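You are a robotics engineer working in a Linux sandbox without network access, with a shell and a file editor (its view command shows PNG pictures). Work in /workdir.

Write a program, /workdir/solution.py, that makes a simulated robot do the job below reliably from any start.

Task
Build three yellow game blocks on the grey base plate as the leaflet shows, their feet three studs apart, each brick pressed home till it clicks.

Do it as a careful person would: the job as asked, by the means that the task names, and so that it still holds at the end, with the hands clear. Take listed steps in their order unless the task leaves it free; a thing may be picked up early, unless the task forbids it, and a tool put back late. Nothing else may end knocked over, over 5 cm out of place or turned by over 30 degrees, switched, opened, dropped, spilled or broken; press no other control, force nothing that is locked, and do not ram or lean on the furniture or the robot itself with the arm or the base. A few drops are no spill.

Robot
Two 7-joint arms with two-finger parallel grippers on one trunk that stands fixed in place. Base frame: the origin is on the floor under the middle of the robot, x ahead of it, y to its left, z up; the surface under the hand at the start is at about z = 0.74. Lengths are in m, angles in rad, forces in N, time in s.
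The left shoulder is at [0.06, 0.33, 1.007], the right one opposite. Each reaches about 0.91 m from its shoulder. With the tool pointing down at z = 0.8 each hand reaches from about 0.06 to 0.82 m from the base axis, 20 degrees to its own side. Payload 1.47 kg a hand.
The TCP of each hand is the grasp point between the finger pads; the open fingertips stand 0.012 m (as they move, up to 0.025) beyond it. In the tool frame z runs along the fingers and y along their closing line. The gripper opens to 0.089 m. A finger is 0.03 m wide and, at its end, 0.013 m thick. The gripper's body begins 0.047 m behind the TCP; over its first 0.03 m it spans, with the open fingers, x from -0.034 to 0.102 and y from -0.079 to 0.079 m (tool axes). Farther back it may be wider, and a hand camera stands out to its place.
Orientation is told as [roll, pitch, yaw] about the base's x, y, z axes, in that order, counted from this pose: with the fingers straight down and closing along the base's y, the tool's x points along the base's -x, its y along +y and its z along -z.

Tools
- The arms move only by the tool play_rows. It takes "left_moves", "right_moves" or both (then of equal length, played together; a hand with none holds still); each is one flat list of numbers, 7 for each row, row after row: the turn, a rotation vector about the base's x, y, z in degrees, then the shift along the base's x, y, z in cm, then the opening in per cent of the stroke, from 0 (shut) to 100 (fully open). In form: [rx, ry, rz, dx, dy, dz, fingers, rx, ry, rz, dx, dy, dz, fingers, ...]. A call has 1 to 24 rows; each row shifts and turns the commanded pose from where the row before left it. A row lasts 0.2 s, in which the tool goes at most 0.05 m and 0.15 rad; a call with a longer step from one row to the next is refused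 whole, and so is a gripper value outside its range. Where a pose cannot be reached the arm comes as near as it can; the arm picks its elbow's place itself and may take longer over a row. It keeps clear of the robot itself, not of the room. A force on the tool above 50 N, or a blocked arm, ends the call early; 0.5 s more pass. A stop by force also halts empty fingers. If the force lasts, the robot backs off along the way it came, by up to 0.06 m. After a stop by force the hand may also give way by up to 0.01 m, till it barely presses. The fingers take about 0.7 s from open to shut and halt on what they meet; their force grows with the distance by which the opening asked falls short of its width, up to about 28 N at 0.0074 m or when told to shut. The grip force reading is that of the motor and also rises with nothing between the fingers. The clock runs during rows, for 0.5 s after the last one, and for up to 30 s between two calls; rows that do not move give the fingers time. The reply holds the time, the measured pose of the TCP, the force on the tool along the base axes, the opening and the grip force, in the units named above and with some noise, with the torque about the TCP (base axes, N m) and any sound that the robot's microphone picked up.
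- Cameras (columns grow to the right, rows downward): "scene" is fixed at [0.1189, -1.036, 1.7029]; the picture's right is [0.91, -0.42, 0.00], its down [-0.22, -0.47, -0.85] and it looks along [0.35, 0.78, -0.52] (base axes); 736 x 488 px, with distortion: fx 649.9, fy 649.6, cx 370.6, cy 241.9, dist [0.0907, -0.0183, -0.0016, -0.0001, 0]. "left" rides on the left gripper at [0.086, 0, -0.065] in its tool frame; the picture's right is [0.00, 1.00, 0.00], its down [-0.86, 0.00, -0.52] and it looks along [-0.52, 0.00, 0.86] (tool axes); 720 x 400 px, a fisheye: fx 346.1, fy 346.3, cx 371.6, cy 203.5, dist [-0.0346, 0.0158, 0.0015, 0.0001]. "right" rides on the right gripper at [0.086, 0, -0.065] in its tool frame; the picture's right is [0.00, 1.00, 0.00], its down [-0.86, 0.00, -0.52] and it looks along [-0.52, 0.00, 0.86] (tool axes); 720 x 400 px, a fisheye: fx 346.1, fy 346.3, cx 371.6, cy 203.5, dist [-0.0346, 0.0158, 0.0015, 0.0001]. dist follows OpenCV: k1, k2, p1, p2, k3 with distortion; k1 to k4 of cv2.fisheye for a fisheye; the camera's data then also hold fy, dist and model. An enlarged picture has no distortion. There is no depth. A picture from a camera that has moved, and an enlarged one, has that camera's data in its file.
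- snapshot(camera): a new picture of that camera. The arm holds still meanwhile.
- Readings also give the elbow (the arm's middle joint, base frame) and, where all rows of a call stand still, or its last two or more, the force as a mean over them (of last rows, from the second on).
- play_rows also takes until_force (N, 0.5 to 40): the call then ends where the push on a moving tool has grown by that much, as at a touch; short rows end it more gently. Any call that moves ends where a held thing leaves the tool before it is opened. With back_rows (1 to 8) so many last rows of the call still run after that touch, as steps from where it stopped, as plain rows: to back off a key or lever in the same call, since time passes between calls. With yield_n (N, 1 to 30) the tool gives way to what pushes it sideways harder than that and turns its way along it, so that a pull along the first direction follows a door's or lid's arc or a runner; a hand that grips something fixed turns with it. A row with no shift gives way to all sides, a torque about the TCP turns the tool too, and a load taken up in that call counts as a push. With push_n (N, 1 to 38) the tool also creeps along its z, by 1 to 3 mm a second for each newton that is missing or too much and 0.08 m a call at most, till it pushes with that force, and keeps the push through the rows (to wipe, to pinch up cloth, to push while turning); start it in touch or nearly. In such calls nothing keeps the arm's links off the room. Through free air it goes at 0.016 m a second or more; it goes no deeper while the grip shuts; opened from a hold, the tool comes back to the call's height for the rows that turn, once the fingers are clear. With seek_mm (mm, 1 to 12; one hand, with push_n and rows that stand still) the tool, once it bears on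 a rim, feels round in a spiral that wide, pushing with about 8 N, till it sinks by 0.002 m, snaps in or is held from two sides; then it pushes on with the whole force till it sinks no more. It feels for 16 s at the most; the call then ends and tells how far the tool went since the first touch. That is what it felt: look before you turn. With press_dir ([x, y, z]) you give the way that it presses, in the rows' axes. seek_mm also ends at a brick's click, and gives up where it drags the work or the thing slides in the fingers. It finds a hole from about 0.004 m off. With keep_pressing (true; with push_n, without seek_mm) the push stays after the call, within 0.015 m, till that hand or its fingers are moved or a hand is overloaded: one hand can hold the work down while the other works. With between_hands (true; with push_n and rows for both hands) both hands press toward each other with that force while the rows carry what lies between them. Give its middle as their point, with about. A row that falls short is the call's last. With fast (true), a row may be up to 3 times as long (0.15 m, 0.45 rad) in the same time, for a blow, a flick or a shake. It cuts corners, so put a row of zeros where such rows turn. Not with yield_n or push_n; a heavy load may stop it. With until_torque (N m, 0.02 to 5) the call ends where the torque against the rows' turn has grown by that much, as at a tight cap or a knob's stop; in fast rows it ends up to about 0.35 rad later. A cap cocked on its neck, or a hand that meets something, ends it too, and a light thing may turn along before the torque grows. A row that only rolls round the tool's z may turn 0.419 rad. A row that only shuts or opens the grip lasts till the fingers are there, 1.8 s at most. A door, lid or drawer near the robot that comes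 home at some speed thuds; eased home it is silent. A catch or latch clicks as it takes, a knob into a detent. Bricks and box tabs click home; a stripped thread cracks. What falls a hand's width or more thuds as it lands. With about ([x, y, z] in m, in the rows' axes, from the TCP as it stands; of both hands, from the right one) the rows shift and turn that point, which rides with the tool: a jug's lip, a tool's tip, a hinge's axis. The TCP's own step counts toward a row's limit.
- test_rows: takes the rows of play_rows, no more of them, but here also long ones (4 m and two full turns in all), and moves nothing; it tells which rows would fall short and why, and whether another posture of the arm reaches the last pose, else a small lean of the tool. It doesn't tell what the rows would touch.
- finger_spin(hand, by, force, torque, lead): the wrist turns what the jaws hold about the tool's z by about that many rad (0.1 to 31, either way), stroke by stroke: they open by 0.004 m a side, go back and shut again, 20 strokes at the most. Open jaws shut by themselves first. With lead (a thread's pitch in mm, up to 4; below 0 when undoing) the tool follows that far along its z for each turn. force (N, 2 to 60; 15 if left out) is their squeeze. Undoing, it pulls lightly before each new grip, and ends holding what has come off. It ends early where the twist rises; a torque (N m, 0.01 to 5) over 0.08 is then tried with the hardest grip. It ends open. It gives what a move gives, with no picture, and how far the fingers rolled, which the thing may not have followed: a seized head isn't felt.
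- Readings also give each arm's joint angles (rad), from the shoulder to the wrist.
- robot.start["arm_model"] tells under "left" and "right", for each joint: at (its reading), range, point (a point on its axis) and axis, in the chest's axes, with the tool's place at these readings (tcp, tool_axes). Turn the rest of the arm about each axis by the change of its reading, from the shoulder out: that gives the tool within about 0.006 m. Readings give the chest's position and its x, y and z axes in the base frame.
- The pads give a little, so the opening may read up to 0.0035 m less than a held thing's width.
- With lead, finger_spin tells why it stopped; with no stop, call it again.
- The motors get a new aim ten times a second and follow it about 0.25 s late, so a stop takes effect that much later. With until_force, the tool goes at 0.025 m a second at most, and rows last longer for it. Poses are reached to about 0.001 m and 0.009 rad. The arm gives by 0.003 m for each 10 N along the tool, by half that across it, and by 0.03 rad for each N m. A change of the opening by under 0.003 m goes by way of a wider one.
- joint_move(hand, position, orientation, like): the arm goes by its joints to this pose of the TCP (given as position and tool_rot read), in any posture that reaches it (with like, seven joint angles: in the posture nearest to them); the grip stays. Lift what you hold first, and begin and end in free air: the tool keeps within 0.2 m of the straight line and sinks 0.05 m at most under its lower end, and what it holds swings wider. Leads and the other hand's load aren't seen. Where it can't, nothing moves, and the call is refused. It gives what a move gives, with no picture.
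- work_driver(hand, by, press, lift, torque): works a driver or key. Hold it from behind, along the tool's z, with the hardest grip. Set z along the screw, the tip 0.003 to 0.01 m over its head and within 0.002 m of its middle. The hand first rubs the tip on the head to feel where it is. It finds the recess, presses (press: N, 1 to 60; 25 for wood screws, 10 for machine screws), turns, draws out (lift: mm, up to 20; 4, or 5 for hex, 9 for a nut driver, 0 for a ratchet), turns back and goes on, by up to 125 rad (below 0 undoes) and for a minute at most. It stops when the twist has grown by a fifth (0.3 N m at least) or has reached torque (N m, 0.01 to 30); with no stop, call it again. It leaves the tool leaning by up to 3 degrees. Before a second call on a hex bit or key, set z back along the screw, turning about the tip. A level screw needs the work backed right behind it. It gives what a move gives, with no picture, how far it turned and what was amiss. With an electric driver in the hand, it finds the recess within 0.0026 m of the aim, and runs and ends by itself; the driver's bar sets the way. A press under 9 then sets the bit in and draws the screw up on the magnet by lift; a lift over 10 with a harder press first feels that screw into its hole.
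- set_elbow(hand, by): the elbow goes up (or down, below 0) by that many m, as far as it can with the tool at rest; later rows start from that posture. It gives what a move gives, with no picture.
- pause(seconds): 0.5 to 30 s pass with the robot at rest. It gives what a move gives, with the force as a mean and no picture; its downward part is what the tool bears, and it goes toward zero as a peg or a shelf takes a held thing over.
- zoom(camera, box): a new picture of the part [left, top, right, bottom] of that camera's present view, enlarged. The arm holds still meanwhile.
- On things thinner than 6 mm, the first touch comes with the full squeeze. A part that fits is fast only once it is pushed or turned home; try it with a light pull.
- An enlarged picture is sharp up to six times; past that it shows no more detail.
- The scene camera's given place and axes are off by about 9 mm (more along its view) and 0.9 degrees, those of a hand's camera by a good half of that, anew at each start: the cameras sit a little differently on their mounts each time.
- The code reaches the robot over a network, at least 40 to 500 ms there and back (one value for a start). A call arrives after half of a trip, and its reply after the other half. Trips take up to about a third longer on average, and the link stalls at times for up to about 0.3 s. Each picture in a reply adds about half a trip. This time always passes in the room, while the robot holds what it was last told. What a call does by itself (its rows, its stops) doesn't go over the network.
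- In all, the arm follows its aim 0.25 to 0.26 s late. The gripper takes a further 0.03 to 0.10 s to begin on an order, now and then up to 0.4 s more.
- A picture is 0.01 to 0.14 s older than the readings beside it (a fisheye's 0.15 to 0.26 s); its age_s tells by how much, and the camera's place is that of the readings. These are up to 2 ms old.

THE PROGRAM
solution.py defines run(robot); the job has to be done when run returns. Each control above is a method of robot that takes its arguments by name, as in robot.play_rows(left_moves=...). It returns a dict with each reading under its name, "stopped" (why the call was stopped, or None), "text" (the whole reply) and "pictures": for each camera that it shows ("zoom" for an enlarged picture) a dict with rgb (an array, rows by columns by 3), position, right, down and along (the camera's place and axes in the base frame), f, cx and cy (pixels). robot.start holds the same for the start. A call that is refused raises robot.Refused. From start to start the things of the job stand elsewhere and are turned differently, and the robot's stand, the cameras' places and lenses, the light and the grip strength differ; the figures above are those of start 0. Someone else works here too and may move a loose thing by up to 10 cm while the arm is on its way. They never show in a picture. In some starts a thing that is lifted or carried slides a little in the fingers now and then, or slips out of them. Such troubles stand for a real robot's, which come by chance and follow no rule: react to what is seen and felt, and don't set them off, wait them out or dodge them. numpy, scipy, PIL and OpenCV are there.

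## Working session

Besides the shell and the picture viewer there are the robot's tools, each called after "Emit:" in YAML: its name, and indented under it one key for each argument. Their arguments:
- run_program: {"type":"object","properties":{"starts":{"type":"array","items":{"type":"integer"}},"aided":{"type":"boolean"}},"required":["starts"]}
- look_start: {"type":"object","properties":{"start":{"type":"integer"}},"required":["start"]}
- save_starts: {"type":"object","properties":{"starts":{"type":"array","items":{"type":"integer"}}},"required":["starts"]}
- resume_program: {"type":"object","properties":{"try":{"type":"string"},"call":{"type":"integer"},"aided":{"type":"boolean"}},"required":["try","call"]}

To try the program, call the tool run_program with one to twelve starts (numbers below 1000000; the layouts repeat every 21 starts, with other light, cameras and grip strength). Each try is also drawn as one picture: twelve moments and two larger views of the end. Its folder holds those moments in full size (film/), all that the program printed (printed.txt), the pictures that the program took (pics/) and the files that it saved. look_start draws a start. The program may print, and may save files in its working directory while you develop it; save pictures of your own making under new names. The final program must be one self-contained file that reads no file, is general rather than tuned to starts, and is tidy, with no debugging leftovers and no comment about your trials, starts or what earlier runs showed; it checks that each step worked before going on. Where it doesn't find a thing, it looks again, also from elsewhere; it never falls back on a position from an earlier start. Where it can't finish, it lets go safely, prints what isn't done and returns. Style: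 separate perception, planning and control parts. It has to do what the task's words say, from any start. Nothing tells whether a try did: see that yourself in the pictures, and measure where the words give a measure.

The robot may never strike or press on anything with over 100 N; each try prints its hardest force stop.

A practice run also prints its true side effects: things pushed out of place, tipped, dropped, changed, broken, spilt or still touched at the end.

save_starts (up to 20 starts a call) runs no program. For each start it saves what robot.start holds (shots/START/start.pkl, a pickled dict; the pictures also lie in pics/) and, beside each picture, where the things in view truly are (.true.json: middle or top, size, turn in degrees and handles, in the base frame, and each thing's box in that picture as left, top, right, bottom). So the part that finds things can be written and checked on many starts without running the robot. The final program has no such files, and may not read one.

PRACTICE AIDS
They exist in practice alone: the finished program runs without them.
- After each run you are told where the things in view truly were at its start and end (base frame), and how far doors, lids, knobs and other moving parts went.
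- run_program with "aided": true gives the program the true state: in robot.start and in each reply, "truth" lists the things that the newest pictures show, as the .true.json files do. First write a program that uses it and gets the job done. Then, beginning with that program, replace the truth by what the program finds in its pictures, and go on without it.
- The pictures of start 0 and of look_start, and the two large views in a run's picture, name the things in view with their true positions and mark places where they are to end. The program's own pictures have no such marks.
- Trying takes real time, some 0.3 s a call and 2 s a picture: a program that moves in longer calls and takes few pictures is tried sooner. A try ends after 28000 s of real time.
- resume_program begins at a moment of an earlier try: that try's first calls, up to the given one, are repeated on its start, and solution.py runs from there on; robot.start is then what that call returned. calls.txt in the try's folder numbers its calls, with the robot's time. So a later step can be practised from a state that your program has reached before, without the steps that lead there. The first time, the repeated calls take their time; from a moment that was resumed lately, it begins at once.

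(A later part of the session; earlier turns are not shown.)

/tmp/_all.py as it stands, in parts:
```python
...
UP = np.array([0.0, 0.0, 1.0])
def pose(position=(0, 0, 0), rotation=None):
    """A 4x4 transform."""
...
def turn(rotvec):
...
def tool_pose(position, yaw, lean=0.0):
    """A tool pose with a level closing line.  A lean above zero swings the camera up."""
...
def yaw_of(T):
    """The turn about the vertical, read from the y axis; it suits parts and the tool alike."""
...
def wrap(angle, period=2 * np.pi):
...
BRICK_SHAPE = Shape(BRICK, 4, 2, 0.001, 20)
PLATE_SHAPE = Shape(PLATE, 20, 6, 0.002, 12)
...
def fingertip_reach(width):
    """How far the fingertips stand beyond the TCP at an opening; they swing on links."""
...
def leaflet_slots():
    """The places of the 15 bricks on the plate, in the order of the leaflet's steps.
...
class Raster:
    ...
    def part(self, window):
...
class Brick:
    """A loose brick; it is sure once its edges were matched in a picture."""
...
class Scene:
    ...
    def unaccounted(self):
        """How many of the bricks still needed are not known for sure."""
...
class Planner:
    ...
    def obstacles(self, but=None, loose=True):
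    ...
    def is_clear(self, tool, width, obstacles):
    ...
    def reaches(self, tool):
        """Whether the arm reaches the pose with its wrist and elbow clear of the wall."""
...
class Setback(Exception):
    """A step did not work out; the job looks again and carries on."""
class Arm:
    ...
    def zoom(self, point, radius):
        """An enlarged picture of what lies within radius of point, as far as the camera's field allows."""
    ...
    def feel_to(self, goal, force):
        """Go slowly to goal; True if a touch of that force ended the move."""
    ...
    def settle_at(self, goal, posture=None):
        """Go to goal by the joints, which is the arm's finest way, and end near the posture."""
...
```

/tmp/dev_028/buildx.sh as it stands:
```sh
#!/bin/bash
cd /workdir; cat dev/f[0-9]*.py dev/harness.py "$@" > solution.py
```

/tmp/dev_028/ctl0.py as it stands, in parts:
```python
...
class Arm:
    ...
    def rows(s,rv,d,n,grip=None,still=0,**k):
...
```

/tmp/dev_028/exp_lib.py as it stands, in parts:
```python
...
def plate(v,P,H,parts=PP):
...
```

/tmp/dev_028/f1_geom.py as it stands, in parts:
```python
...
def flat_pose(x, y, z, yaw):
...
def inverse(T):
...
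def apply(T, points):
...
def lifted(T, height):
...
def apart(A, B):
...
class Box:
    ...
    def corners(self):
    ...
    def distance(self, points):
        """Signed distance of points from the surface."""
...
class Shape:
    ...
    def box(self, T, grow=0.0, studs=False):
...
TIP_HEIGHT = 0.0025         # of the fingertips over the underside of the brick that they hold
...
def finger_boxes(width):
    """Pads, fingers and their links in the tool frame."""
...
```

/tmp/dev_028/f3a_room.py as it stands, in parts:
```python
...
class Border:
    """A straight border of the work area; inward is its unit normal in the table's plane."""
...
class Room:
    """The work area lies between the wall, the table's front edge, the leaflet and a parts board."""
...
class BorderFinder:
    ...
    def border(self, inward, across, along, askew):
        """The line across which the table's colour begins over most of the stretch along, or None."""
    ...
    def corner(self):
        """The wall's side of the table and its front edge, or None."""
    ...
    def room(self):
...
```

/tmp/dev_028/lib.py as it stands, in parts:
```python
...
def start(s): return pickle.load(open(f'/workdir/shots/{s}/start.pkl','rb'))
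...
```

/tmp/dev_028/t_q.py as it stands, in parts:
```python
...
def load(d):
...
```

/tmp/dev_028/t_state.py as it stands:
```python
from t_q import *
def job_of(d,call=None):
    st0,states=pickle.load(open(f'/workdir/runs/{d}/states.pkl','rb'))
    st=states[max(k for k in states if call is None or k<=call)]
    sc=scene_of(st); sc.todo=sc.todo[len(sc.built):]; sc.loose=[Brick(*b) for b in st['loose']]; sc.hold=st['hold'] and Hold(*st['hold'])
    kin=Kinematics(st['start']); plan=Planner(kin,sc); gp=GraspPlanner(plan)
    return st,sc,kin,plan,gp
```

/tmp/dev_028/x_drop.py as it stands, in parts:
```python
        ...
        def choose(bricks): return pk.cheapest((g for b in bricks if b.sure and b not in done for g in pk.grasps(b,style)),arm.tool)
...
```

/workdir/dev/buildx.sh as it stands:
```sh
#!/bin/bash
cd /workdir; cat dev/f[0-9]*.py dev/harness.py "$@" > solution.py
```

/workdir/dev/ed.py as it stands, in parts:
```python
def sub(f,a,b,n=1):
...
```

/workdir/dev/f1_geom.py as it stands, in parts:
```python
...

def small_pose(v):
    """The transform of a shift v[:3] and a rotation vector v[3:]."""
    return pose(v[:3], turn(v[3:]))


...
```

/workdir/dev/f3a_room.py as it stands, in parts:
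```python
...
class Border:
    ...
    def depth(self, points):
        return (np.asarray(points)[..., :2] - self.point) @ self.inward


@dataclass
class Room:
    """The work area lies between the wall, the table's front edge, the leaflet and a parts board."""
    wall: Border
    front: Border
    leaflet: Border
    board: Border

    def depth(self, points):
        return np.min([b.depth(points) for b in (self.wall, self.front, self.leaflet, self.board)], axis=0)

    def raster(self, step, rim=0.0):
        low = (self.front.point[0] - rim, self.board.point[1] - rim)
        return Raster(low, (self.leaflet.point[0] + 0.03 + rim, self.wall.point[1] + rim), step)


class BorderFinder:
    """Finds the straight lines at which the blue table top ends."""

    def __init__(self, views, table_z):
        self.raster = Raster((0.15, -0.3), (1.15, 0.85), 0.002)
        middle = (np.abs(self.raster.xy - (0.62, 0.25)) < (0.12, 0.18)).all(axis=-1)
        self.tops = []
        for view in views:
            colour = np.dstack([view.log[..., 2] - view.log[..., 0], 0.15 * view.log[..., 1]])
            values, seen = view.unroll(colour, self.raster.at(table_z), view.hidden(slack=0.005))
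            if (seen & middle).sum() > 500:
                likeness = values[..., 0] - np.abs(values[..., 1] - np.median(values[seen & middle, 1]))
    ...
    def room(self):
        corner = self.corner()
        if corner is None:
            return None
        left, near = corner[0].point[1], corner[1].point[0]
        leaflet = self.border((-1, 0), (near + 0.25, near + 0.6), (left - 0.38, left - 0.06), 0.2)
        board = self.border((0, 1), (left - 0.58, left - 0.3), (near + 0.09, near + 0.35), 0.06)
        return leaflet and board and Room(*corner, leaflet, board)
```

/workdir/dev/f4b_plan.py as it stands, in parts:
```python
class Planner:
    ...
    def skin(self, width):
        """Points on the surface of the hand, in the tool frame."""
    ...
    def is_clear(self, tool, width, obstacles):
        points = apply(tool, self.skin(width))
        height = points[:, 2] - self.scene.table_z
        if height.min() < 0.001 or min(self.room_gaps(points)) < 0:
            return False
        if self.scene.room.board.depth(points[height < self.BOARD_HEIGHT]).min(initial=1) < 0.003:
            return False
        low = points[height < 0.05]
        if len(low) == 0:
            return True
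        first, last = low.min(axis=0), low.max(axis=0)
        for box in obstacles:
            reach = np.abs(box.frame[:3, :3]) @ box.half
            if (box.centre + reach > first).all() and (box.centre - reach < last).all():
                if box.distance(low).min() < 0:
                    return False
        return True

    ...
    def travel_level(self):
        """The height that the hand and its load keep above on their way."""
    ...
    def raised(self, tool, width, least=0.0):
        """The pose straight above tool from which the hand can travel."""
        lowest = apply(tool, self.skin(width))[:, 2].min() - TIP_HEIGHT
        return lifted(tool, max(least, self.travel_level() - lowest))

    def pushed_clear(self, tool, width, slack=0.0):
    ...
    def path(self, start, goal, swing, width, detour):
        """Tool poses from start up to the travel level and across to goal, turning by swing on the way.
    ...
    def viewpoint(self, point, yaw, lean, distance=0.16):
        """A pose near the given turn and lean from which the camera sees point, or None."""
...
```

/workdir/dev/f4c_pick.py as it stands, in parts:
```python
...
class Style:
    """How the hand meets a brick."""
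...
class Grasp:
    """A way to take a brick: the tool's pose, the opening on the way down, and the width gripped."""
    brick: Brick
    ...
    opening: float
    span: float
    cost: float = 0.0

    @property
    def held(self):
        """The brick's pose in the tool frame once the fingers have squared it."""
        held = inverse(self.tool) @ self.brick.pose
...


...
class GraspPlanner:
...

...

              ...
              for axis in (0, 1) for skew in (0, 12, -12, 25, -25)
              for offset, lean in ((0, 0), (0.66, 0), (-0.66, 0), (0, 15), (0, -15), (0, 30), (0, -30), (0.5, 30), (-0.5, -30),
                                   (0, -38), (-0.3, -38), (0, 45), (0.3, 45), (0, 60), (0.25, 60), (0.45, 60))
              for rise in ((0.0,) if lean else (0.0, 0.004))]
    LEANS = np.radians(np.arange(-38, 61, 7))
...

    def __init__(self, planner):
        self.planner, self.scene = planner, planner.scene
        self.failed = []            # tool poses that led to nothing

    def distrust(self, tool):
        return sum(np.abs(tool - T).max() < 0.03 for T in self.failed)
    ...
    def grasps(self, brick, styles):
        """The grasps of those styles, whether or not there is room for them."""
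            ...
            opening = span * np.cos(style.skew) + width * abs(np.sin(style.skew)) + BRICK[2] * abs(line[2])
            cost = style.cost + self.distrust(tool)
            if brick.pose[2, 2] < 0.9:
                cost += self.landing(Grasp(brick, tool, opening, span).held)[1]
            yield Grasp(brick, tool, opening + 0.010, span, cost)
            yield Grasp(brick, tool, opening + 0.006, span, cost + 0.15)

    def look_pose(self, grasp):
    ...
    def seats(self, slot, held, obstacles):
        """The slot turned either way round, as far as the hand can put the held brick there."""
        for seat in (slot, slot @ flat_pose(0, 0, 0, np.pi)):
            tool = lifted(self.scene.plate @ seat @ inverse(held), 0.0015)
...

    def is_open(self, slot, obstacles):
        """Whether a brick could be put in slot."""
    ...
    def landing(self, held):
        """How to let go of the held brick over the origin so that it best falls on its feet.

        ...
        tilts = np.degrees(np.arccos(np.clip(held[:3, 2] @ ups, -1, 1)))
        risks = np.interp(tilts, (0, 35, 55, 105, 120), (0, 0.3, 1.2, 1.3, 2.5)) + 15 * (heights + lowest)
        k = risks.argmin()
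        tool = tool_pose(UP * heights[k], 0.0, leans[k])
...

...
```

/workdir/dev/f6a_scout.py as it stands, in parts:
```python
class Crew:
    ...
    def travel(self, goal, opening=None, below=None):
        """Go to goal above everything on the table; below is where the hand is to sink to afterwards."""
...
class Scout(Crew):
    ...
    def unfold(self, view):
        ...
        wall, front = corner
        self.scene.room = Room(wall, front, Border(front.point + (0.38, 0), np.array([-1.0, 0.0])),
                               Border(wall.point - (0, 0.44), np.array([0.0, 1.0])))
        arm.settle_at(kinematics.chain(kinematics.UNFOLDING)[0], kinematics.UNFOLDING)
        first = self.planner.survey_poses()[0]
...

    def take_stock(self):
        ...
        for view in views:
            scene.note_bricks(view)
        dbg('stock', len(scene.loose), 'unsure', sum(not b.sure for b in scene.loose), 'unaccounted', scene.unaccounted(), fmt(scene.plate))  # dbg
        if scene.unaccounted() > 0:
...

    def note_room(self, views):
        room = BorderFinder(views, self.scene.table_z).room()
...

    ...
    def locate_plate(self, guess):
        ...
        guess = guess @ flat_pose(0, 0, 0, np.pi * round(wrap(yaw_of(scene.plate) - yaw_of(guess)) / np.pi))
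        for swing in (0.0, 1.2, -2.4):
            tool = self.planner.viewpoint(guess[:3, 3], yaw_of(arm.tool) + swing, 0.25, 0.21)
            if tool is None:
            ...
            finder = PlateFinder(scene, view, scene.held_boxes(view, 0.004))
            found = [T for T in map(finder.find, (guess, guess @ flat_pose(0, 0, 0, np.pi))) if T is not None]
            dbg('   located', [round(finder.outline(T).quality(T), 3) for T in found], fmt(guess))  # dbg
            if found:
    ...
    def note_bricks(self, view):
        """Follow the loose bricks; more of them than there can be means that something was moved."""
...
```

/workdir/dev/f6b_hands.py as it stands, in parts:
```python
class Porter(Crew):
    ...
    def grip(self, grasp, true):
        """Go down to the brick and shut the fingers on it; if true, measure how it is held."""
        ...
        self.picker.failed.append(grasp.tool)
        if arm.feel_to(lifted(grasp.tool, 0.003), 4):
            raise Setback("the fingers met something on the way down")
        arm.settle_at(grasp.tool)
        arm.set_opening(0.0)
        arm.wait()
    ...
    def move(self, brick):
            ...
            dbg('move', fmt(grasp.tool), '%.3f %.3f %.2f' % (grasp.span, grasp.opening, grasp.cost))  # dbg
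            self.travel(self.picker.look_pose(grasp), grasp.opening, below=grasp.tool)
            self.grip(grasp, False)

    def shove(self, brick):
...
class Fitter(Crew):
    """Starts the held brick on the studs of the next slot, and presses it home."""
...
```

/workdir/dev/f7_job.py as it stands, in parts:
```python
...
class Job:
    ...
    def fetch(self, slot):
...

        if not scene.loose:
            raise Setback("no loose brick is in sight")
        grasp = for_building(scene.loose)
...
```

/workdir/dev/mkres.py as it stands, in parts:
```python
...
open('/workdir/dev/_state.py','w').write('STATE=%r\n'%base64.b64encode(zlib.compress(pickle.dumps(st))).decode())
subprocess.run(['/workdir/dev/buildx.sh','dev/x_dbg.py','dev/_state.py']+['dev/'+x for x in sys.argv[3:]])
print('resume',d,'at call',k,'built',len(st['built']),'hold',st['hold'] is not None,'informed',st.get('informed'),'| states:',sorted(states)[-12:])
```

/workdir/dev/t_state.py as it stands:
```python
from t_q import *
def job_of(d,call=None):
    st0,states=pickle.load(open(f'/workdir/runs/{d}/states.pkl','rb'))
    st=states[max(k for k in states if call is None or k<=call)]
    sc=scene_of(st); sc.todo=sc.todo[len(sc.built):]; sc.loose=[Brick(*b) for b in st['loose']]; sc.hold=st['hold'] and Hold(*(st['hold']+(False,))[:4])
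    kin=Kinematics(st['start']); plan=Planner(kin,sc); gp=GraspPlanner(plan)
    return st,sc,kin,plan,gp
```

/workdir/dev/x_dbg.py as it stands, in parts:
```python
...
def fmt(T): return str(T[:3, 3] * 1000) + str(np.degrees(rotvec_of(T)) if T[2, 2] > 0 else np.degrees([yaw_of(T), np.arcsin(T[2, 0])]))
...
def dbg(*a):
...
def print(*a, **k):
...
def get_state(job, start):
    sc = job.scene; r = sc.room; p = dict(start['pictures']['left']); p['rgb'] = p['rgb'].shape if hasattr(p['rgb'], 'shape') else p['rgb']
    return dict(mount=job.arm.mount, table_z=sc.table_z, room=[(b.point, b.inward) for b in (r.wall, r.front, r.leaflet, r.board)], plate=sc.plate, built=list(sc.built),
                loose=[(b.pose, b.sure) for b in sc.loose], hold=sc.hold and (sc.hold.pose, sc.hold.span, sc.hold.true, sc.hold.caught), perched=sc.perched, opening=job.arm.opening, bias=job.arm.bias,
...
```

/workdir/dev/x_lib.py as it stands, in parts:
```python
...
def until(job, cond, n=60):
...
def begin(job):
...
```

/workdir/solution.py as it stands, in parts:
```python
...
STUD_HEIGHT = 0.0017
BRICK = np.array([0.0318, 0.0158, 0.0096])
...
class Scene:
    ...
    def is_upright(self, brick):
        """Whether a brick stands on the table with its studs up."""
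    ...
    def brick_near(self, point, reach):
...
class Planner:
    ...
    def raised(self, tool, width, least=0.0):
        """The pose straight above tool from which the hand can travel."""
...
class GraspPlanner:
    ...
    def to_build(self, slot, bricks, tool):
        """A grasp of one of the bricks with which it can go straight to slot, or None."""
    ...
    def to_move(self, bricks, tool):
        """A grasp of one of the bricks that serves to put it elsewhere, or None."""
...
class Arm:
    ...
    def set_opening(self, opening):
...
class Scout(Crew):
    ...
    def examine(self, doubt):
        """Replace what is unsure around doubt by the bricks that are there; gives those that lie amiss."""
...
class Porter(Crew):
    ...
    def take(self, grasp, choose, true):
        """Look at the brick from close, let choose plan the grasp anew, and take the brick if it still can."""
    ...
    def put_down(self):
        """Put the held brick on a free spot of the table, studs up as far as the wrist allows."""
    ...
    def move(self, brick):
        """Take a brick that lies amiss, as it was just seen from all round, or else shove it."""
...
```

```bash
cd /workdir; python3 dev/calls.py 030_start9 330 333 | cut -c1-330;  python3 dev/calls.py 030_start9 383 390 | cut -c1-260; sed -n 111,131p runs/030_start9/dbg.txt | cut -c1-200; python3 dev/mont.py 030_start9 66 67 68 80 81 88; python3 - <<'E'
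import pickle,numpy as np
log=pickle.load(open('/workdir/runs/030_start9/log.pkl','rb'))
for i in (330,354,381,414):
    for j in range(i,i-6,-1):
        T=log[j][2].get('truth')
        if T:
            print(j,[ (t['name'][:4],t['centre'],t['yaw'],t['tilt']) for t in T if 'plate' in t['name'] or t['centre'][2]>0.747]); break
E
```

```text
330 zoom [523.6 261.1 891.7]
331 play_ [0. 0. 0.] [ -0.29   0.23 127.02] F [-0.04  0.29 -0.12] w 0.0257 8 rows [ -9.14  18.08 -10.04] g29 {} ["left joints allow a turn about the tool's z of: [1.745, -4.887]", 'stops so far: 1, the hardest at 50 N']
332 play_ [  1.8   0.8 -38.5] [  0.23   0.29 127.48] F [0.3 0.2 1.2] w 0.0257 1 rows [  0.36  -0.02 -41.94] g29 {'until_force': 4} ["left joints allow a turn about the tool's z of: [1.92, -4.887]", 'stops so far: 1, the hardest at 50 N', "stopped in row 1 (left hand): the force on the tool changed by as much as was asked; the co
333 play_ [ 8.4 37.3 53.6] [  -0.11    9.63 -164.21] F [-0.32 -0.02  0.22] w 0.089 13 rows [ 6.97 36.55 90.86] g100 {} ["left joints allow a turn about the tool's z of: [3.142, -3.665]", 'stops so far: 1, the hardest at 50 N']
383 joint [0. 0. 0.] [   0.11    0.   -161.  ] F [-0.1 -0.3  0. ] w 0.0256 goal [-0.05  0.04 -0.37] [   0.03    0.06 -161.21] ['stops so far: 1, the hardest at 50 N']
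384 play_ [ -5.7   6.3 -21.1] [  0.11  -0.11 -52.71] F [ 0.1   0.12 -0.15] w 0.0256 17 rows [ -4.85   7.24 -20.27] g29 {} ["left joints allow a turn about the tool's z of: [5.061, -1.745]", 'stops so far: 1, the hardest at 50 N']
385 play_ [ -3.7   7.6 -59. ] [  0.11  -0.11 -52.31] F [-0.7 -0.3  2.2] w 0.0256 1 rows [  0.79   0.98 -41.54] g29 {'until_force': 4} ["left joints allow a turn about the tool's z of: [5.236, -1.745]", 'stops so far: 1, the hardest at 50 N']
386 joint [ -2.1   8.4 -60.5] [  0.63  -0.4  -52.2 ] F [-1.6  0.5  9.4] w 0.0259 goal [ -4.91   7.28 -65.64] [  0.     0.   -52.54] ['stops so far: 1, the hardest at 50 N']
387 play_ [ -1.5   8.  -59. ] [  0.69  -0.52 -52.71] F [ 0.38  0.43 11.79] w 0.0119 1 rows [0. 0. 0.] g0 {} ["left joints allow a turn about the tool's z of: [5.236, -1.745]", 'stops so far: 1, the hardest at 50 N']
388 pause [ -1.5   8.  -59. ] [  0.69  -0.52 -52.71] F [ 0.91  0.28 12.85] w 0.0119  ['stops so far: 1, the hardest at 50 N']
389 joint [ -1.8   7.8 -51.6] [  0.69  -0.52 -52.71] F [ 0.  -0.1 -0.2] w 0.0 goal [ -1.5   8.  -51. ] [  0.69  -0.52 -52.71] ['stops so far: 1, the hardest at 50 N', 'stopped (left hand): the held thing left the tool; the commanded pose is now the measured on
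390 play_ [ -1.8   7.8 -51.6] [  0.69  -0.52 -52.71] F [ 0.19 -0.15 -0.21] w 0.0 1 rows [0. 0. 0.] g0 {} ["left joints allow a turn about the tool's z of: [5.061, -1.745]", 'stops so far: 1, the hardest at 50 N']
319/65 454s    located [np.float64(0.611), np.float64(0.453)] [536.   332.   740.09][ 0.  0. 60.]
319/65 454s stock 11 unsure 1 unaccounted 1 [530.19 328.33 740.09][ 0.    0.   62.88]
330/68 471s    plate q 0.70 [ 0.13  0.17 -0.  ][-0.    0.   -0.03] 1811
330/68 471s    level [-0.   -0.02  0.05][ 0.  0. -0.]
330/68 471s    found True [526.72 349.09 749.77] tilt 0
330/68 471s    resolve 0.020004357108988003 [ 12.4   -8.78   1.67 -25.48]
330/68 471s move [513.98 365.77 772.41][127.37   0.  ] 0.016 0.026 0.11
332/68 479s ## Setback at brick 5: the fingers met something on the way down.
346/72 499s    located [] [534.   332.   740.09][ 0.  0. 57.]
349/73 504s    located [] [534.   332.   740.09][ 0.  0. 57.]
354/74 514s    located [] [534.   332.   740.09][ 0.  0. 57.]
354/74 514s ## Setback at brick 5: the plate is not found from close.
368/78 533s    located [np.float64(0.604), np.float64(0.447)] [538.   332.   740.09][ 0.  0. 60.]
368/78 533s stock 11 unsure 1 unaccounted 1 [531.28 330.03 740.09][-0.    0.   62.94]
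381/81 554s    plate q 0.69 [0.01 0.37 0.  ][-0.   -0.   -0.04] 1754
381/81 554s    level [ 0.04 -0.17 -0.12][ 0.    0.   -0.02]
381/81 554s    found True [527.67 350.67 749.87] tilt 1
381/81 554s    resolve 0.019924992432074917 [ 12.46  -8.62   1.77 -25.43]
381/81 554s move [514.91 367.33 772.41][-52.54   0.  ] 0.016 0.026 0.11
388/81 573s    gripped 0.0119 24.9 [ 0.91  0.28 12.85]
389/81 574s ## Setback at brick 5: stopped (left hand): the held thing left the tool; the commanded pose is now the measured one.
['363_zoom.png', '367_zoom.png', '372_zoom.png', '421_zoom.png', '426_zoom.png', '461_zoom.png']
330 [('grey', [0.531, 0.33, 0.742], 63.0, 0), ('yell', [0.498, 0.283, 0.749], 63.0, 0), ('yell', [0.549, 0.383, 0.749], -117.0, 0), ('yell', [0.527, 0.35, 0.751], -52.0, 0), ('yell', [0.527, 0.323, 0.749], -27.0, 0), ('yell', [0.512, 0.276, 0.749], 63.0, 0)]
354 [('grey', [0.532, 0.331, 0.742], 63.0, 0), ('yell', [0.499, 0.285, 0.749], 63.0, 0), ('yell', [0.55, 0.385, 0.749], -117.0, 0), ('yell', [0.528, 0.352, 0.751], -52.0, 0), ('yell', [0.528, 0.324, 0.749], -27.0, 0), ('yell', [0.514, 0.278, 0.749], 63.0, 0)]
381 [('grey', [0.532, 0.331, 0.742], 63.0, 0), ('yell', [0.499, 0.285, 0.749], 63.0, 0), ('yell', [0.55, 0.385, 0.749], -117.0, 0), ('yell', [0.528, 0.352, 0.751], -52.0, 0), ('yell', [0.528, 0.324, 0.749], -27.0, 0), ('yell', [0.514, 0.278, 0.749], 63.0, 0)]
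414 [('grey', [0.529, 0.328, 0.742], 63.0, 0), ('yell', [0.497, 0.282, 0.749], 63.0, 0), ('yell', [0.547, 0.382, 0.749], -117.0, 0), ('yell', [0.533, 0.353, 0.751], -64.0, 0), ('yell', [0.525, 0.321, 0.749], -27.0, 0), ('yell', [0.511, 0.275, 0.749], 63.0, 0)]
```

View /workdir/pics/v.png

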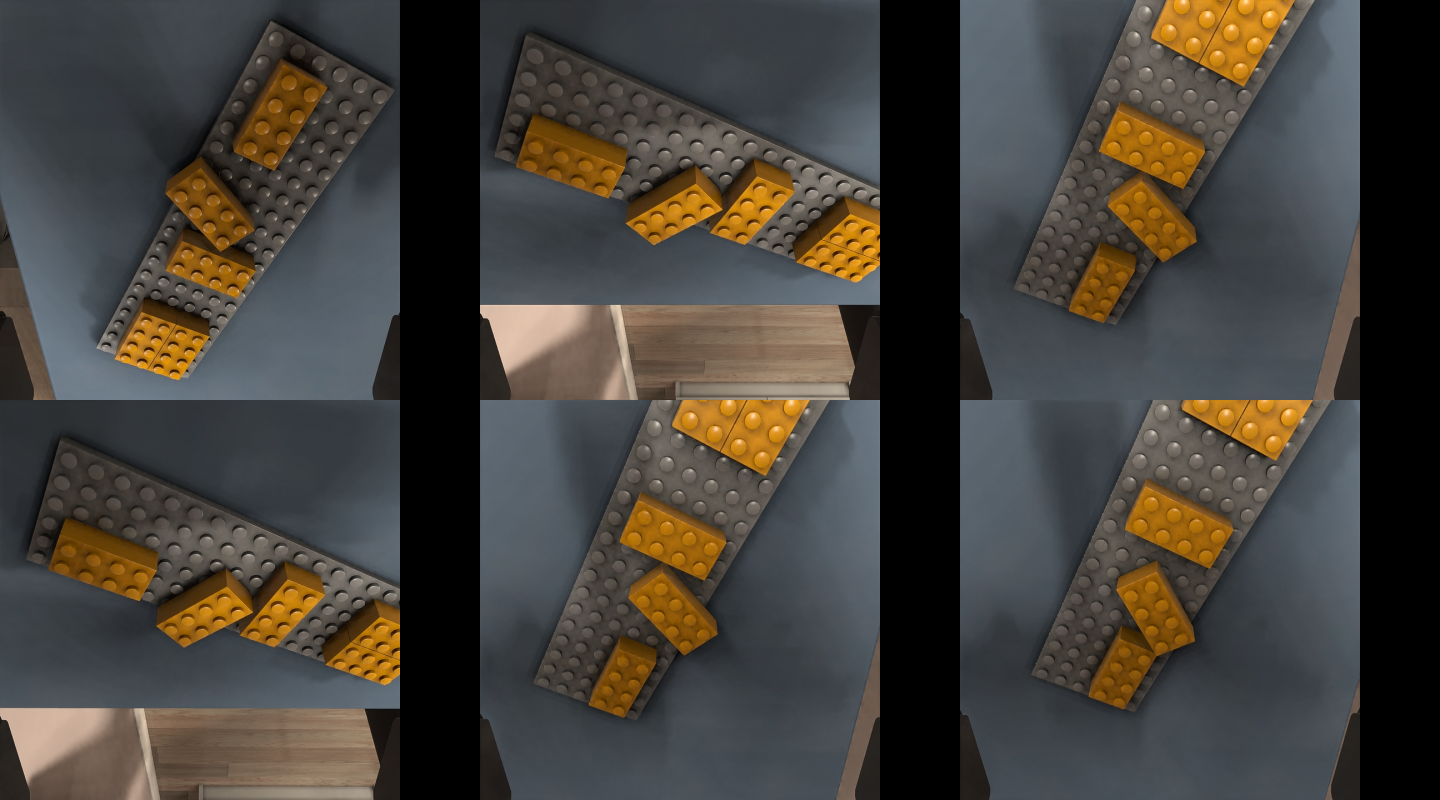

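```bash
cd /workdir; cp -r dev /tmp/dev_030; cat dev/ed.py; python3 - <<'E'
import sys; sys.path.insert(0,'dev')
from ed import sub
# --- strip
sub('f3a_room.py','''    """The work area lies between the wall, the table's front edge, the leaflet and a parts board."""
    wall: Border
    front: Border
    leaflet: Border
    board: Border

    def depth(self, points):
        return np.min([b.depth(points) for b in (self.wall, self.front, self.leaflet, self.board)], axis=0)

    def raster(self, step, rim=0.0):
        low = (self.front.point[0] - rim, self.board.point[1] - rim)
''','''    """The work area lies between the wall, the table's front edge, the leaflet and a parts board.

    A narrow strip of it runs on between the front edge and the board's near end.
    """
    wall: Border
    front: Border
    leaflet: Border
    board: Border
    board_end: Border

    STRIP_LENGTH = 0.13

    def off_board(self, points):
        return np.maximum(self.board.depth(points), self.board_end.depth(points))

    def depth(self, points):
        return np.min([*(b.depth(points) for b in (self.wall, self.front, self.leaflet)),
                       self.off_board(points), self.board.depth(points) + self.STRIP_LENGTH], axis=0)

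    def strip_middle(self):
        return np.array([(self.front.point[0] + self.board_end.point[0]) / 2, self.board.point[1] - self.STRIP_LENGTH / 2])

    def raster(self, step, rim=0.0):
        low = (self.front.point[0] - rim, self.board.point[1] - self.STRIP_LENGTH - rim)
''')
sub('f3a_room.py','''        return leaflet and board and Room(*corner, leaflet, board)
''','''        end = board and self.border((-1, 0), (near + 0.02, near + 0.15), board.point[1] - np.array([0.1, 0.01]), 0.06)
        return leaflet and board and Room(*corner, leaflet, board, end or corner[1].reversed())
''')
sub('f3a_room.py','''        return (np.asarray(points)[..., :2] - self.point) @ self.inward
''','''        return (np.asarray(points)[..., :2] - self.point) @ self.inward

    def opposite(self, distance):
        """The border that faces this one from that far inward."""
        return Border(self.point + distance * self.inward, -self.inward)
''')
sub('f3a_room.py','corner[1].reversed()','corner[1].opposite(0.0)')
sub('f6a_scout.py','''        self.scene.room = Room(wall, front, Border(front.point + (0.38, 0), np.array([-1.0, 0.0])),
                               Border(wall.point - (0, 0.44), np.array([0.0, 1.0])))
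''','''        self.scene.room = Room(wall, front, front.opposite(0.38), wall.opposite(0.44), front.opposite(0.0))
''')
sub('f6a_scout.py','''            scene.note_bricks(view)
        dbg('stock\'''','''            scene.note_bricks(view)
        if scene.unaccounted() > 0:
            self.search_strip()
        dbg('stock\'''')
sub('f6a_scout.py','''    def note_room(self, views):''','''    def search_strip(self):
        scene = self.scene
        middle = np.append(scene.room.strip_middle(), scene.table_z)
        tool = self.planner.viewpoint(middle, -np.pi / 2, 0.25, 0.2)
        if tool is not None:
            self.travel(tool)
            scene.note_bricks(self.arm.zoom(middle, 0.09))

    def note_room(self, views):''')
sub('f4b_plan.py','''        if self.scene.room.board.depth(points[height < self.BOARD_HEIGHT]).min(initial=1) < 0.003:''',
 '''        if self.scene.room.off_board(points[height < self.BOARD_HEIGHT]).min(initial=1) < 0.003:''')
sub('f4b_plan.py','''        lowest = apply(tool, self.skin(width))[:, 2].min() - TIP_HEIGHT
        return lifted(tool, max(least, self.travel_level() - lowest))
''','''        points = apply(tool, self.skin(width))
        beside_board = self.scene.room.board.depth(points) < 0
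        levels = np.maximum(self.travel_level() + TIP_HEIGHT, beside_board * (self.scene.table_z + self.BOARD_HEIGHT + 0.002))
        return lifted(tool, max(least, (levels - points[:, 2]).max()))
''')
# --- corners against the pads
sub('f4b_plan.py','''                if box.distance(low).min() < 0:
                    return False
''','''                corners = apply(inverse(tool), box.corners())
                if box.distance(low).min() < 0 or any(part.distance(corners).min() < 0 for part in finger_boxes(width)[:4]):
                    return False
''')
sub('f6b_hands.py','''        if arm.feel_to(lifted(grasp.tool, 0.003), 4):
            raise Setback("the fingers met something on the way down")
        arm.settle_at(grasp.tool)
''','''        touches = arm.feel_to(lifted(grasp.tool, 0.003), 4)
        if not touches:
            arm.settle_at(grasp.tool)
        if touches or arm.force[2] > 6:
            self.picker.failed.append(grasp.tool @ HALF_TURN)
            raise Setback("the fingers met something on the way down")
''')
sub('f1_geom.py','''def small_pose(v):''','''HALF_TURN = flat_pose(0, 0, 0, np.pi)


def small_pose(v):''')
sub('f4c_pick.py','slot @ flat_pose(0, 0, 0, np.pi)','slot @ HALF_TURN')
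sub('f6a_scout.py','''        for swing in (0.0, 1.2, -2.4):
            tool = self.planner.viewpoint(guess''','''        for swing, twist in ((0.0, 0.0), (1.2, 0.08), (-2.4, -0.08)):
            tool = self.planner.viewpoint(guess''')
sub('f6a_scout.py','''            found = [T for T in map(finder.find, (guess, guess @ flat_pose(0, 0, 0, np.pi))) if T is not None]
''','''            guesses = [scene.plate] * (apart(scene.plate, guess) < 0.015)
            guesses += [guess @ flat_pose(0, 0, 0, twist + flip) for flip in (0, np.pi)]
            found = [T for T in map(finder.find, guesses) if T is not None]
''')
sub('x_dbg.py','for b in (r.wall, r.front, r.leaflet, r.board)]','for b in (r.wall, r.front, r.leaflet, r.board, r.board_end)]')
E
cat dev/t_q.py | head -40; grep -n "board" dev/f[0-9]*.py | cut -c1-170
```

```text
def sub(f,a,b,n=1):
    f='/workdir/dev/'+f; s=open(f).read(); assert s.count(a)>=1,(f,a); assert n!=1 or s.count(a)==1,(f,a,s.count(a)); open(f,'w').write(s.replace(a,b))
from lib import *
import base64,zlib
def scene_of(st):
    sc=Scene(); sc.table_z=st['table_z']; sc.room=Room(*(Border(*b) for b in st['room'])); sc.plate=st['plate']; sc.built=list(st['built']); sc.slack=0.002; return sc
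def load(d):
    st0,states=pickle.load(open(f'/workdir/runs/{d}/states.pkl','rb'))
    st=st0 or states[min(states)]
    log,pics=run_pics(d)
    return st,states,[(i,n,View(p,st['mount'],r['left_width']),r) for i,n,p,r in pics]
if __name__=='__main__':
  for d in sys.argv[1:]:
    st,states,pics=load(d); sc=scene_of(st); sc.built=[]
    out={'left':[],'zoom':[]}
    for i,n,v,r in pics[:40]:
        if r['left_width']<0.035: continue
        f=BrickFinder(sc,v)
        for g in f.guesses():
            b,q=f.refine(g)
            if PLATE_SHAPE.box(sc.plate).distance(b[:3,3])<0.03 or not f.sees_all_of(b): continue
            o=Outline(v,b,ONE_BRICK); out[n].append((o.quality(b,~o.on_stud),o.quality(b,o.on_stud),v.scale(b[:3,3])/1000,i,b[0,3],b[1,3]))
    for n,a in out.items():
        a=np.array(a)
        if len(a): print(d,n,len(a),np.percentile(a[:,0],[0,10,50]),np.percentile(a[:,1],[0,10,50])); print(a[np.argsort(a[:,1])[:6]])
dev/f3a_room.py:23:    """The work area lies between the wall, the table's front edge, the leaflet and a parts board.
dev/f3a_room.py:25:    A narrow strip of it runs on between the front edge and the board's near end.
dev/f3a_room.py:30:    board: Border
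dev/f3a_room.py:31:    board_end: Border
dev/f3a_room.py:35:    def off_board(self, points):
dev/f3a_room.py:36:        return np.maximum(self.board.depth(points), self.board_end.depth(points))
dev/f3a_room.py:40:                       self.off_board(points), self.board.depth(points) + self.STRIP_LENGTH], axis=0)
dev/f3a_room.py:43:        return np.array([(self.front.point[0] + self.board_end.point[0]) / 2, self.board.point[1] - self.STRIP_LENGTH / 2])
dev/f3a_room.py:46:        low = (self.front.point[0] - rim, self.board.point[1] - self.STRIP_LENGTH - rim)
dev/f3a_room.py:95:        board = self.border((0, 1), (left - 0.58, left - 0.3), (near + 0.09, near + 0.35), 0.06)
dev/f3a_room.py:96:        end = board and self.border((-1, 0), (near + 0.02, near + 0.15), board.point[1] - np.array([0.1, 0.01]), 0.06)
dev/f3a_room.py:97:        return leaflet and board and Room(*corner, leaflet, board, end or corner[1].opposite(0.0))
dev/f4b_plan.py:46:        if self.scene.room.off_board(points[height < self.BOARD_HEIGHT]).min(initial=1) < 0.003:
dev/f4b_plan.py:77:        beside_board = self.scene.room.board.depth(points) < 0
dev/f4b_plan.py:78:        levels = np.maximum(self.travel_level() + TIP_HEIGHT, beside_board * (self.scene.table_z + self.BOARD_HEIGHT + 0.002))
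```

```bash
cd /workdir; python3 - <<'E'
import sys; sys.path.insert(0,'dev')
from ed import sub
sub('t_q.py',"sc.room=Room(*(Border(*b) for b in st['room']));","B=[Border(*b) for b in st['room']]; sc.room=Room(*(B+[B[1].opposite(0.065)])[:5]);")
sub('f4c_pick.py','''        risks = np.interp(tilts, (0, 35, 55, 105, 120), (0, 0.3, 1.2, 1.3, 2.5)) + 15 * (heights + lowest)
''','''        toppling = 115 if abs(held[1, 0]) > 0.7 else 102        # from its side, or from its end
        risks = np.interp(tilts, (0, 35, 55, toppling - 20, toppling), (0, 0.3, 1.2, 1.2, 2.0)) + 60 * (heights + lowest)
''')
E
cat > dev/t_tmp.py <<'E'
from t_state import *
st,sc,kin,plan,gp=job_of('030_start14',80)
sc.loose=[]
def lying(R,p=(0.6,0.12)):
    T=pose((0,0,0),R); T[:2,3]=p; T[2,3]=sc.table_z-BRICK_SHAPE.box(T,studs=R[2,2]<-0.5).corners()[:,2].min(); return T
extra=[Style(a,o,np.radians(l)) for a in (0,1) for o in (-0.9,-0.75,-0.6,-0.45,-0.3,0,0.3,0.45,0.6,0.75) for l in (0,-8,-15,-22,-30,-38)]
for name,R in (('upside down',turn([np.pi,0,0])),('side',turn([np.pi/2,0,0])),('end',turn([0,np.pi/2,0]))):
    b=Brick(lying(R)); sc.loose=[b]; rows=[]
    for s in [s for s in gp.MOVING if s.skew==0]+extra:
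        for g in list(gp.grasps(b,[s]))[::2]:
            if not plan.is_clear(g.tool,g.span,[]): continue
            tool,risk=gp.landing(g.held); T=tool@g.held
            # part of the brick's face that the pad covers
            h=g.held; ax=s.axis; face=BRICK_SHAPE.box(h).skin(0.001); face=face[face[:,1]>face[:,1].max()-0.0003]
            cov=(np.abs(face[:,0])<0.015)&(face[:,2]<fingertip_reach(g.span))
            rows.append((g.cost,s.axis,s.offset,np.degrees(s.lean),s.rise*1000,np.degrees(np.arcsin(tool[2,0])),np.degrees(np.arccos(T[2,2])),1000*BRICK_SHAPE.box(T).corners()[:,2].min(),cov.mean(),s in gp.MOVING))
    print(name,'cost axis off lean rise | release tilt drop cover old'); print(np.unique(np.array(rows).round(2),axis=0)[:14])
E
cd dev; python3 t_tmp.py
```

```text
upside down cost axis off lean rise | release tilt drop cover old
[[  1.47   1.    -0.45 -38.     0.    60.    82.     0.     0.2    0.  ]
 [  1.49   1.    -0.6  -38.     0.    60.    82.     0.     0.09   0.  ]
 [  1.52   1.    -0.75 -38.     0.    60.    82.     0.     0.02   0.  ]
 [  1.52   1.    -0.3  -38.     0.    60.    82.     1.21   0.26   1.  ]
 [  1.54   1.    -0.9  -38.     0.    60.    82.     0.     0.     0.  ]
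 [  1.55   1.     0.25  60.     0.   -38.    82.     0.     0.26   1.  ]
 [  1.59   1.     0.45  60.     0.   -38.    82.     0.     0.19   1.  ]
 [  1.66   0.    -0.9  -38.     0.    46.    96.     1.31   0.07   0.  ]
 [  1.72   0.    -0.9  -30.     0.    53.    97.     2.29   0.12   0.  ]
 [  1.72   0.    -0.9  -22.     0.    60.    98.     2.28   0.22   0.  ]
 [  1.75   1.    -0.45 -30.     0.    60.    90.     0.     0.23   0.  ]
 [  1.76   1.    -0.5  -30.     0.    60.    90.     0.     0.19   1.  ]
 [  1.77   0.     0.45  60.     0.   -24.    96.     2.42   0.34   1.  ]
 [  1.77   1.    -0.6  -30.     0.    60.    90.     0.     0.12   0.  ]]
side cost axis off lean rise | release tilt drop cover old
[[  0.35   0.    -0.75  -8.     0.    60.    22.     0.     0.44   0.  ]
 [  0.35   0.    -0.6   -8.     0.    60.    22.     0.38   0.61   0.  ]
 [  0.37   0.    -0.9   -8.     0.    60.    22.    -0.     0.31   0.  ]
 [  0.38   0.    -0.75   0.     0.    60.    30.     0.     0.67   0.  ]
 [  0.4    0.    -0.9    0.     0.    60.    30.    -0.     0.45   0.  ]
 [  0.41   0.    -0.66   0.     0.    60.    30.     0.83   0.75   1.  ]
 [  0.45   0.    -0.6    0.     0.    60.    30.     1.65   0.82   0.  ]
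 [  0.46   0.    -0.45  -8.     0.    60.    22.     2.57   0.67   0.  ]
 [  0.47   0.    -0.9  -15.     0.    53.    22.     0.99   0.51   0.  ]
 [  0.51   0.    -0.9  -22.     0.    39.    29.     0.     0.4    0.  ]
 [  0.55   0.    -0.45   0.     0.    60.    30.     3.7    0.82   0.  ]
 [  0.56   0.    -0.75 -15.     0.    46.    29.     1.81   0.54   0.  ]
 [  0.56   0.    -0.66   0.     4.    60.    30.     0.     0.53   1.  ]
 [  0.56   0.    -0.3   -8.     0.    60.    22.     4.77   0.68   0.  ]]
end cost axis off lean rise | release tilt drop cover old
[[  0.28   1.    -0.75 -30.     0.    60.     0.    -0.     0.1    0.  ]
 [  0.28   1.    -0.3   -8.     0.    60.    22.     0.11   0.67   0.  ]
 [  0.29   1.    -0.6  -22.     0.    60.     8.     0.09   0.39   0.  ]
 [  0.3    1.    -0.9  -30.     0.    60.     0.     0.     0.     0.  ]
 [  0.3    1.    -0.75 -22.     0.    60.     8.     0.     0.11   0.  ]
 [  0.3    1.    -0.6  -15.     0.    60.    15.     0.     0.34   0.  ]
 [  0.3    1.    -0.45  -8.     0.    60.    22.     0.     0.29   0.  ]
 [  0.32   1.    -0.75 -38.     0.    52.     0.     0.     0.07   0.  ]
 [  0.32   1.    -0.6  -30.     0.    53.     7.     0.08   0.35   0.  ]
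 [  0.33   1.    -0.9  -22.     0.    60.     8.     0.     0.     0.  ]
 [  0.33   1.    -0.75 -15.     0.    60.    15.     0.     0.05   0.  ]
 [  0.33   1.    -0.6   -8.     0.    60.    22.     0.     0.01   0.  ]
 [  0.33   1.    -0.45   0.     0.    60.    30.     0.     0.5    0.  ]
 [  0.34   1.    -0.9  -38.     0.    52.     0.     0.     0.     0.  ]]
```

```bash
cd /workdir; python3 - <<'E'
import sys; sys.path.insert(0,'dev')
from ed import sub
sub('f4c_pick.py','''    span: float
    cost: float = 0.0

    @property
    def held''','''    span: float
    style: Style = None
    cost: float = 0.0

    @property
    def held''')
sub('f4c_pick.py','''              for offset, lean in ((0, 0), (0.66, 0), (-0.66, 0), (0, 15), (0, -15), (0, 30), (0, -30), (0.5, 30), (-0.5, -30),
                                   (0, -38), (-0.3, -38), (0, 45), (0.3, 45), (0, 60), (0.25, 60), (0.45, 60))
''','''              for offset, lean in ((0, 0), (0.66, 0), (-0.66, 0), (-0.6, -8), (0, 15), (0, -15), (0, 30), (0, -30),
                                   (0.5, 30), (-0.5, -30), (0, -38), (-0.3, -38), (0, 45), (0.3, 45), (0, 60),
                                   (0.25, 60), (0.45, 60))
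''')
sub('f4c_pick.py','''        self.failed = []            # tool poses that led to nothing
''','''        self.failed = []            # tool poses that led to nothing
        self.tried = []             # styles used on the bricks that lie amiss
''')
sub('f4c_pick.py','''            cost = style.cost + self.distrust(tool)
''','''            cost = style.cost + self.distrust(tool) + 0.15 * self.tried.count(style)
''')
sub('f4c_pick.py','''            yield Grasp(brick, tool, opening + 0.010, span, cost)
            yield Grasp(brick, tool, opening + 0.006, span, cost + 0.15)
''','''            yield Grasp(brick, tool, opening + 0.010, span, style, cost)
            yield Grasp(brick, tool, opening + 0.006, span, style, cost + 0.15)
''')
sub('f6b_hands.py','''            self.travel(self.picker.look_pose(grasp), grasp.opening, below=grasp.tool)
            self.grip(grasp, False)
''','''            self.picker.tried.append(grasp.style)
            self.travel(self.picker.look_pose(grasp), grasp.opening, below=grasp.tool)
            self.grip(grasp, False)
''')
sub('f7_job.py','''        if not scene.loose:
            raise Setback("no loose''','''        picker.tried.clear()
        if not scene.loose:
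            raise Setback("no loose''')
E
cat > dev/t_plate.py <<'E'
from t_state import *
import json,glob
rng=np.random.default_rng(0)
runs={17:'020_start17',12:'028_start33',14:'030_start14',4:'028_start25',6:'028_start27',7:'029_start7',0:'028_start21',3:'029_start3',1:'030_start1',5:'030_start5',9:'030_start9'}
tot=bad=0
for k,d in runs.items():
    try: st,sc,kin,plan,gp=job_of(d,60)
    except Exception as e: continue
    P0=sc.plate.copy(); r=sc.room; sc.loose=[]; out=[]
    fit=Fitter(None,None,sc,plan,gp)
    n=0
    while n<14:
        a,dist=rng.uniform(0,2*np.pi),rng.uniform(0.04,0.1)
        sc.plate=pose((dist*np.cos(a),dist*np.sin(a),0))@P0@flat_pose(0,0,0,rng.uniform(-0.5,0.5))
        pts=PLATE_SHAPE.box(sc.plate).skin(0.01)
        if r.depth(pts).min()<0.003: continue
        n+=1; slots=leaflet_slots(); fails=[]
        for i in (0,1,2,3,4,5,12,13,14):
            sc.built=slots[:i]
            ok=gp.is_open(slots[i],plan.obstacles())
            place=sc.plate@slots[i]; tips=place[:3,3]+UP*0.0127
            ok2=any(plan.reaches(T) and plan.is_clear(T,0,[]) for T in [tool_pose(tips+UP*fingertip_reach(0),yaw_of(place)+s*np.pi/2) for s in (-1,1)])
            if not(ok and ok2): fails.append((i,ok,ok2))
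        tot+=1; bad+=bool(fails)
        if fails: out.append('   wall %.0f leaf %.0f board %.0f yaw %.0f %s'%(1000*r.wall.depth(pts).min(),1000*r.leaflet.depth(pts).min(),1000*r.off_board(pts).min(),np.degrees(wrap(yaw_of(sc.plate),np.pi)),fails[:3]))
    pts=PLATE_SHAPE.box(P0).skin(0.01)
    print(k,'start: wall %.0f leaf %.0f board %.0f'%(1000*r.wall.depth(pts).min(),1000*r.leaflet.depth(pts).min(),1000*r.off_board(pts).min()),len(out),'of 14'); print('\n'.join(out[:3]),flush=True)
print(bad,tot)
E
cd dev; cat lib.py | head -20; time python3 t_plate.py
```

```text
import os,sys,pickle,json,time
sys.path.insert(0,'/workdir/dev')
import util
_src=''.join(open('/workdir/dev/'+f).read() for f in sorted(os.listdir('/workdir/dev')) if f[0]=='f' and f[1].isdigit() and f.endswith('.py'))
open('/tmp/_all.py','w').write(_src)
exec(compile(_src,'/tmp/_all.py','exec'))
np.set_printoptions(precision=3,suppress=True,linewidth=160)
def start(s): return pickle.load(open(f'/workdir/shots/{s}/start.pkl','rb'))
def truth(s):
    out={}
    for c in ('left','right','scene'):
        for t in json.load(open(f'/workdir/shots/{s}/pics/000_{c}.true.json'))['things']: out[tuple(t['centre'])]=t
    return list(out.values())
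import glob
def run_pics(d):
    """list of (call index, name, picture dict with rgb, reply)"""
    log=pickle.load(open(f'/workdir/runs/{d}/log.pkl','rb'))
    files=[f for f in sorted(glob.glob(f'/workdir/runs/{d}/pics/*.png')) if not os.path.basename(f).startswith('000_')]
    out=[]; k=0; last=log[0][2]
    for i,(n,kw,r) in enumerate(log[1:],1):
12 start: wall 171 leaf 224 board 133 0 of 14

14 start: wall 182 leaf 308 board 121 0 of 14

4 start: wall 149 leaf 329 board 149 0 of 14

6 start: wall 170 leaf 249 board 160 0 of 14

7 start: wall 158 leaf 237 board 147 0 of 14

0 start: wall 360 leaf 220 board 31 0 of 14

3 start: wall 206 leaf 264 board 98 1 of 14
   wall 291 leaf 265 board 8 yaw -76 [(0, False, True)]
1 start: wall 182 leaf 264 board 121 0 of 14

5 start: wall 233 leaf 236 board 144 0 of 14

9 start: wall 159 leaf 260 board 141 0 of 14

1 140
real	0m36.230s
user	0m36.274s
sys	0m0.140s
```

```bash
cd /workdir; cat > dev/_x.py <<'E'
def SCRIPT(job):
    begin(job); arm, sc, picker, porter, scout, planner = job.arm, job.scene, job.picker, job.porter, job.scout, job.planner
    r = sc.room; dbg('TEST strip', r.front.point, r.board_end.point, r.board_end.inward, r.board.point)
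    rng = np.random.default_rng(int(abs(job.robot.start['left_position'][0]) * 1e4))
    calm = lambda: sc.hold is None and not sc.stale and sc.perched is None and all(b.sure and sc.is_upright(b) for b in sc.loose)
    for depth, yaw0 in ((0.09, 0.0), (0.04, 1.3)):
        until(job, lambda: sc.hold is not None)
        spot = np.array([r.strip_middle()[0] + rng.uniform(-0.008, 0.008), r.board.point[1] - depth, sc.table_z])
        for yaw in yaw0 + np.radians([0, 180, 20, 200, -20, 160]):
            b = Brick(flat_pose(*spot, yaw)); there = b.pose @ inverse(sc.hold.pose); down = Grasp(b, there, sc.hold.span + 0.006, sc.hold.span)
            if planner.reaches(there) and planner.is_clear(there, sc.hold.span, []): break
        else:
            dbg('TEST no room'); b = Brick(flat_pose(*spot, yaw0)); there = lifted(b.pose @ inverse(sc.hold.pose), 0.007)
        porter.travel(planner.raised(there, sc.hold.span, 0.035), below=there); arm.feel_to(lifted(there, -0.0005), 2); arm.set_opening(sc.hold.span + 0.006); sc.hold = None
        sc.stale = True; until(job, calm)
        found = sc.brick_near(b.middle, 0.02); dbg('TEST put in strip', fmt(b.pose), 'found', found and fmt(found.pose), 'unacc', sc.unaccounted())
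        if found:
            n = len(sc.built); choose = lambda bricks: picker.to_build(sc.todo[0], bricks, arm.tool); g = choose([found]); true = g is not None
            if not true: choose = lambda bricks: picker.to_move(bricks, arm.tool); g = choose([found])
            dbg('TEST grasp', true, g and g.style)
            if g: porter.take(g, choose, true); until(job, calm); dbg('TEST built', len(sc.built) - n)
    c = UP * (BRICK[2] + STUD_HEIGHT) / 2; FLIP = pose(c) @ pose(rotation=turn([np.pi, 0, 0])) @ pose(-c)
    for n in range(4):
        brick = sc.loose[rng.integers(len(sc.loose))]
        try:
            for k in range(4):
                sc.loose.remove(brick); fake = Brick(brick.pose @ FLIP); sc.loose.append(fake)
                porter.move(fake)
                if sc.hold is None: break
                porter.put_down(); doubt = sc.loose[-1]; doubt.sure = False
                amiss = scout.examine(doubt); brick = amiss[0] if amiss else sc.loose[-1]
                dbg('TEST flip step', k, 'tilt %.0f' % np.degrees(np.arccos(np.clip(brick.pose[2, 2], -1, 1))), picker.tried[-1])
                if brick.pose[2, 2] < -0.9: break
        except Setback as e: print('TEST setback', e); sc.stale = True
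        picker.tried.clear(); t = job.robot.t
        ok = until(job, calm, 24); dbg('TEST righted', ok, len(picker.tried), '%.0fs' % (job.robot.t - t), [(s.axis, s.offset, round(np.degrees(s.lean)), round(np.degrees(s.skew))) for s in picker.tried]); picker.tried.clear()
E
./dev/buildx.sh dev/x_dbg.py dev/x_lib.py dev/_x.py; python3 -c "import ast;ast.parse(open('/workdir/solution.py').read())"
```

```text
(no output)
```

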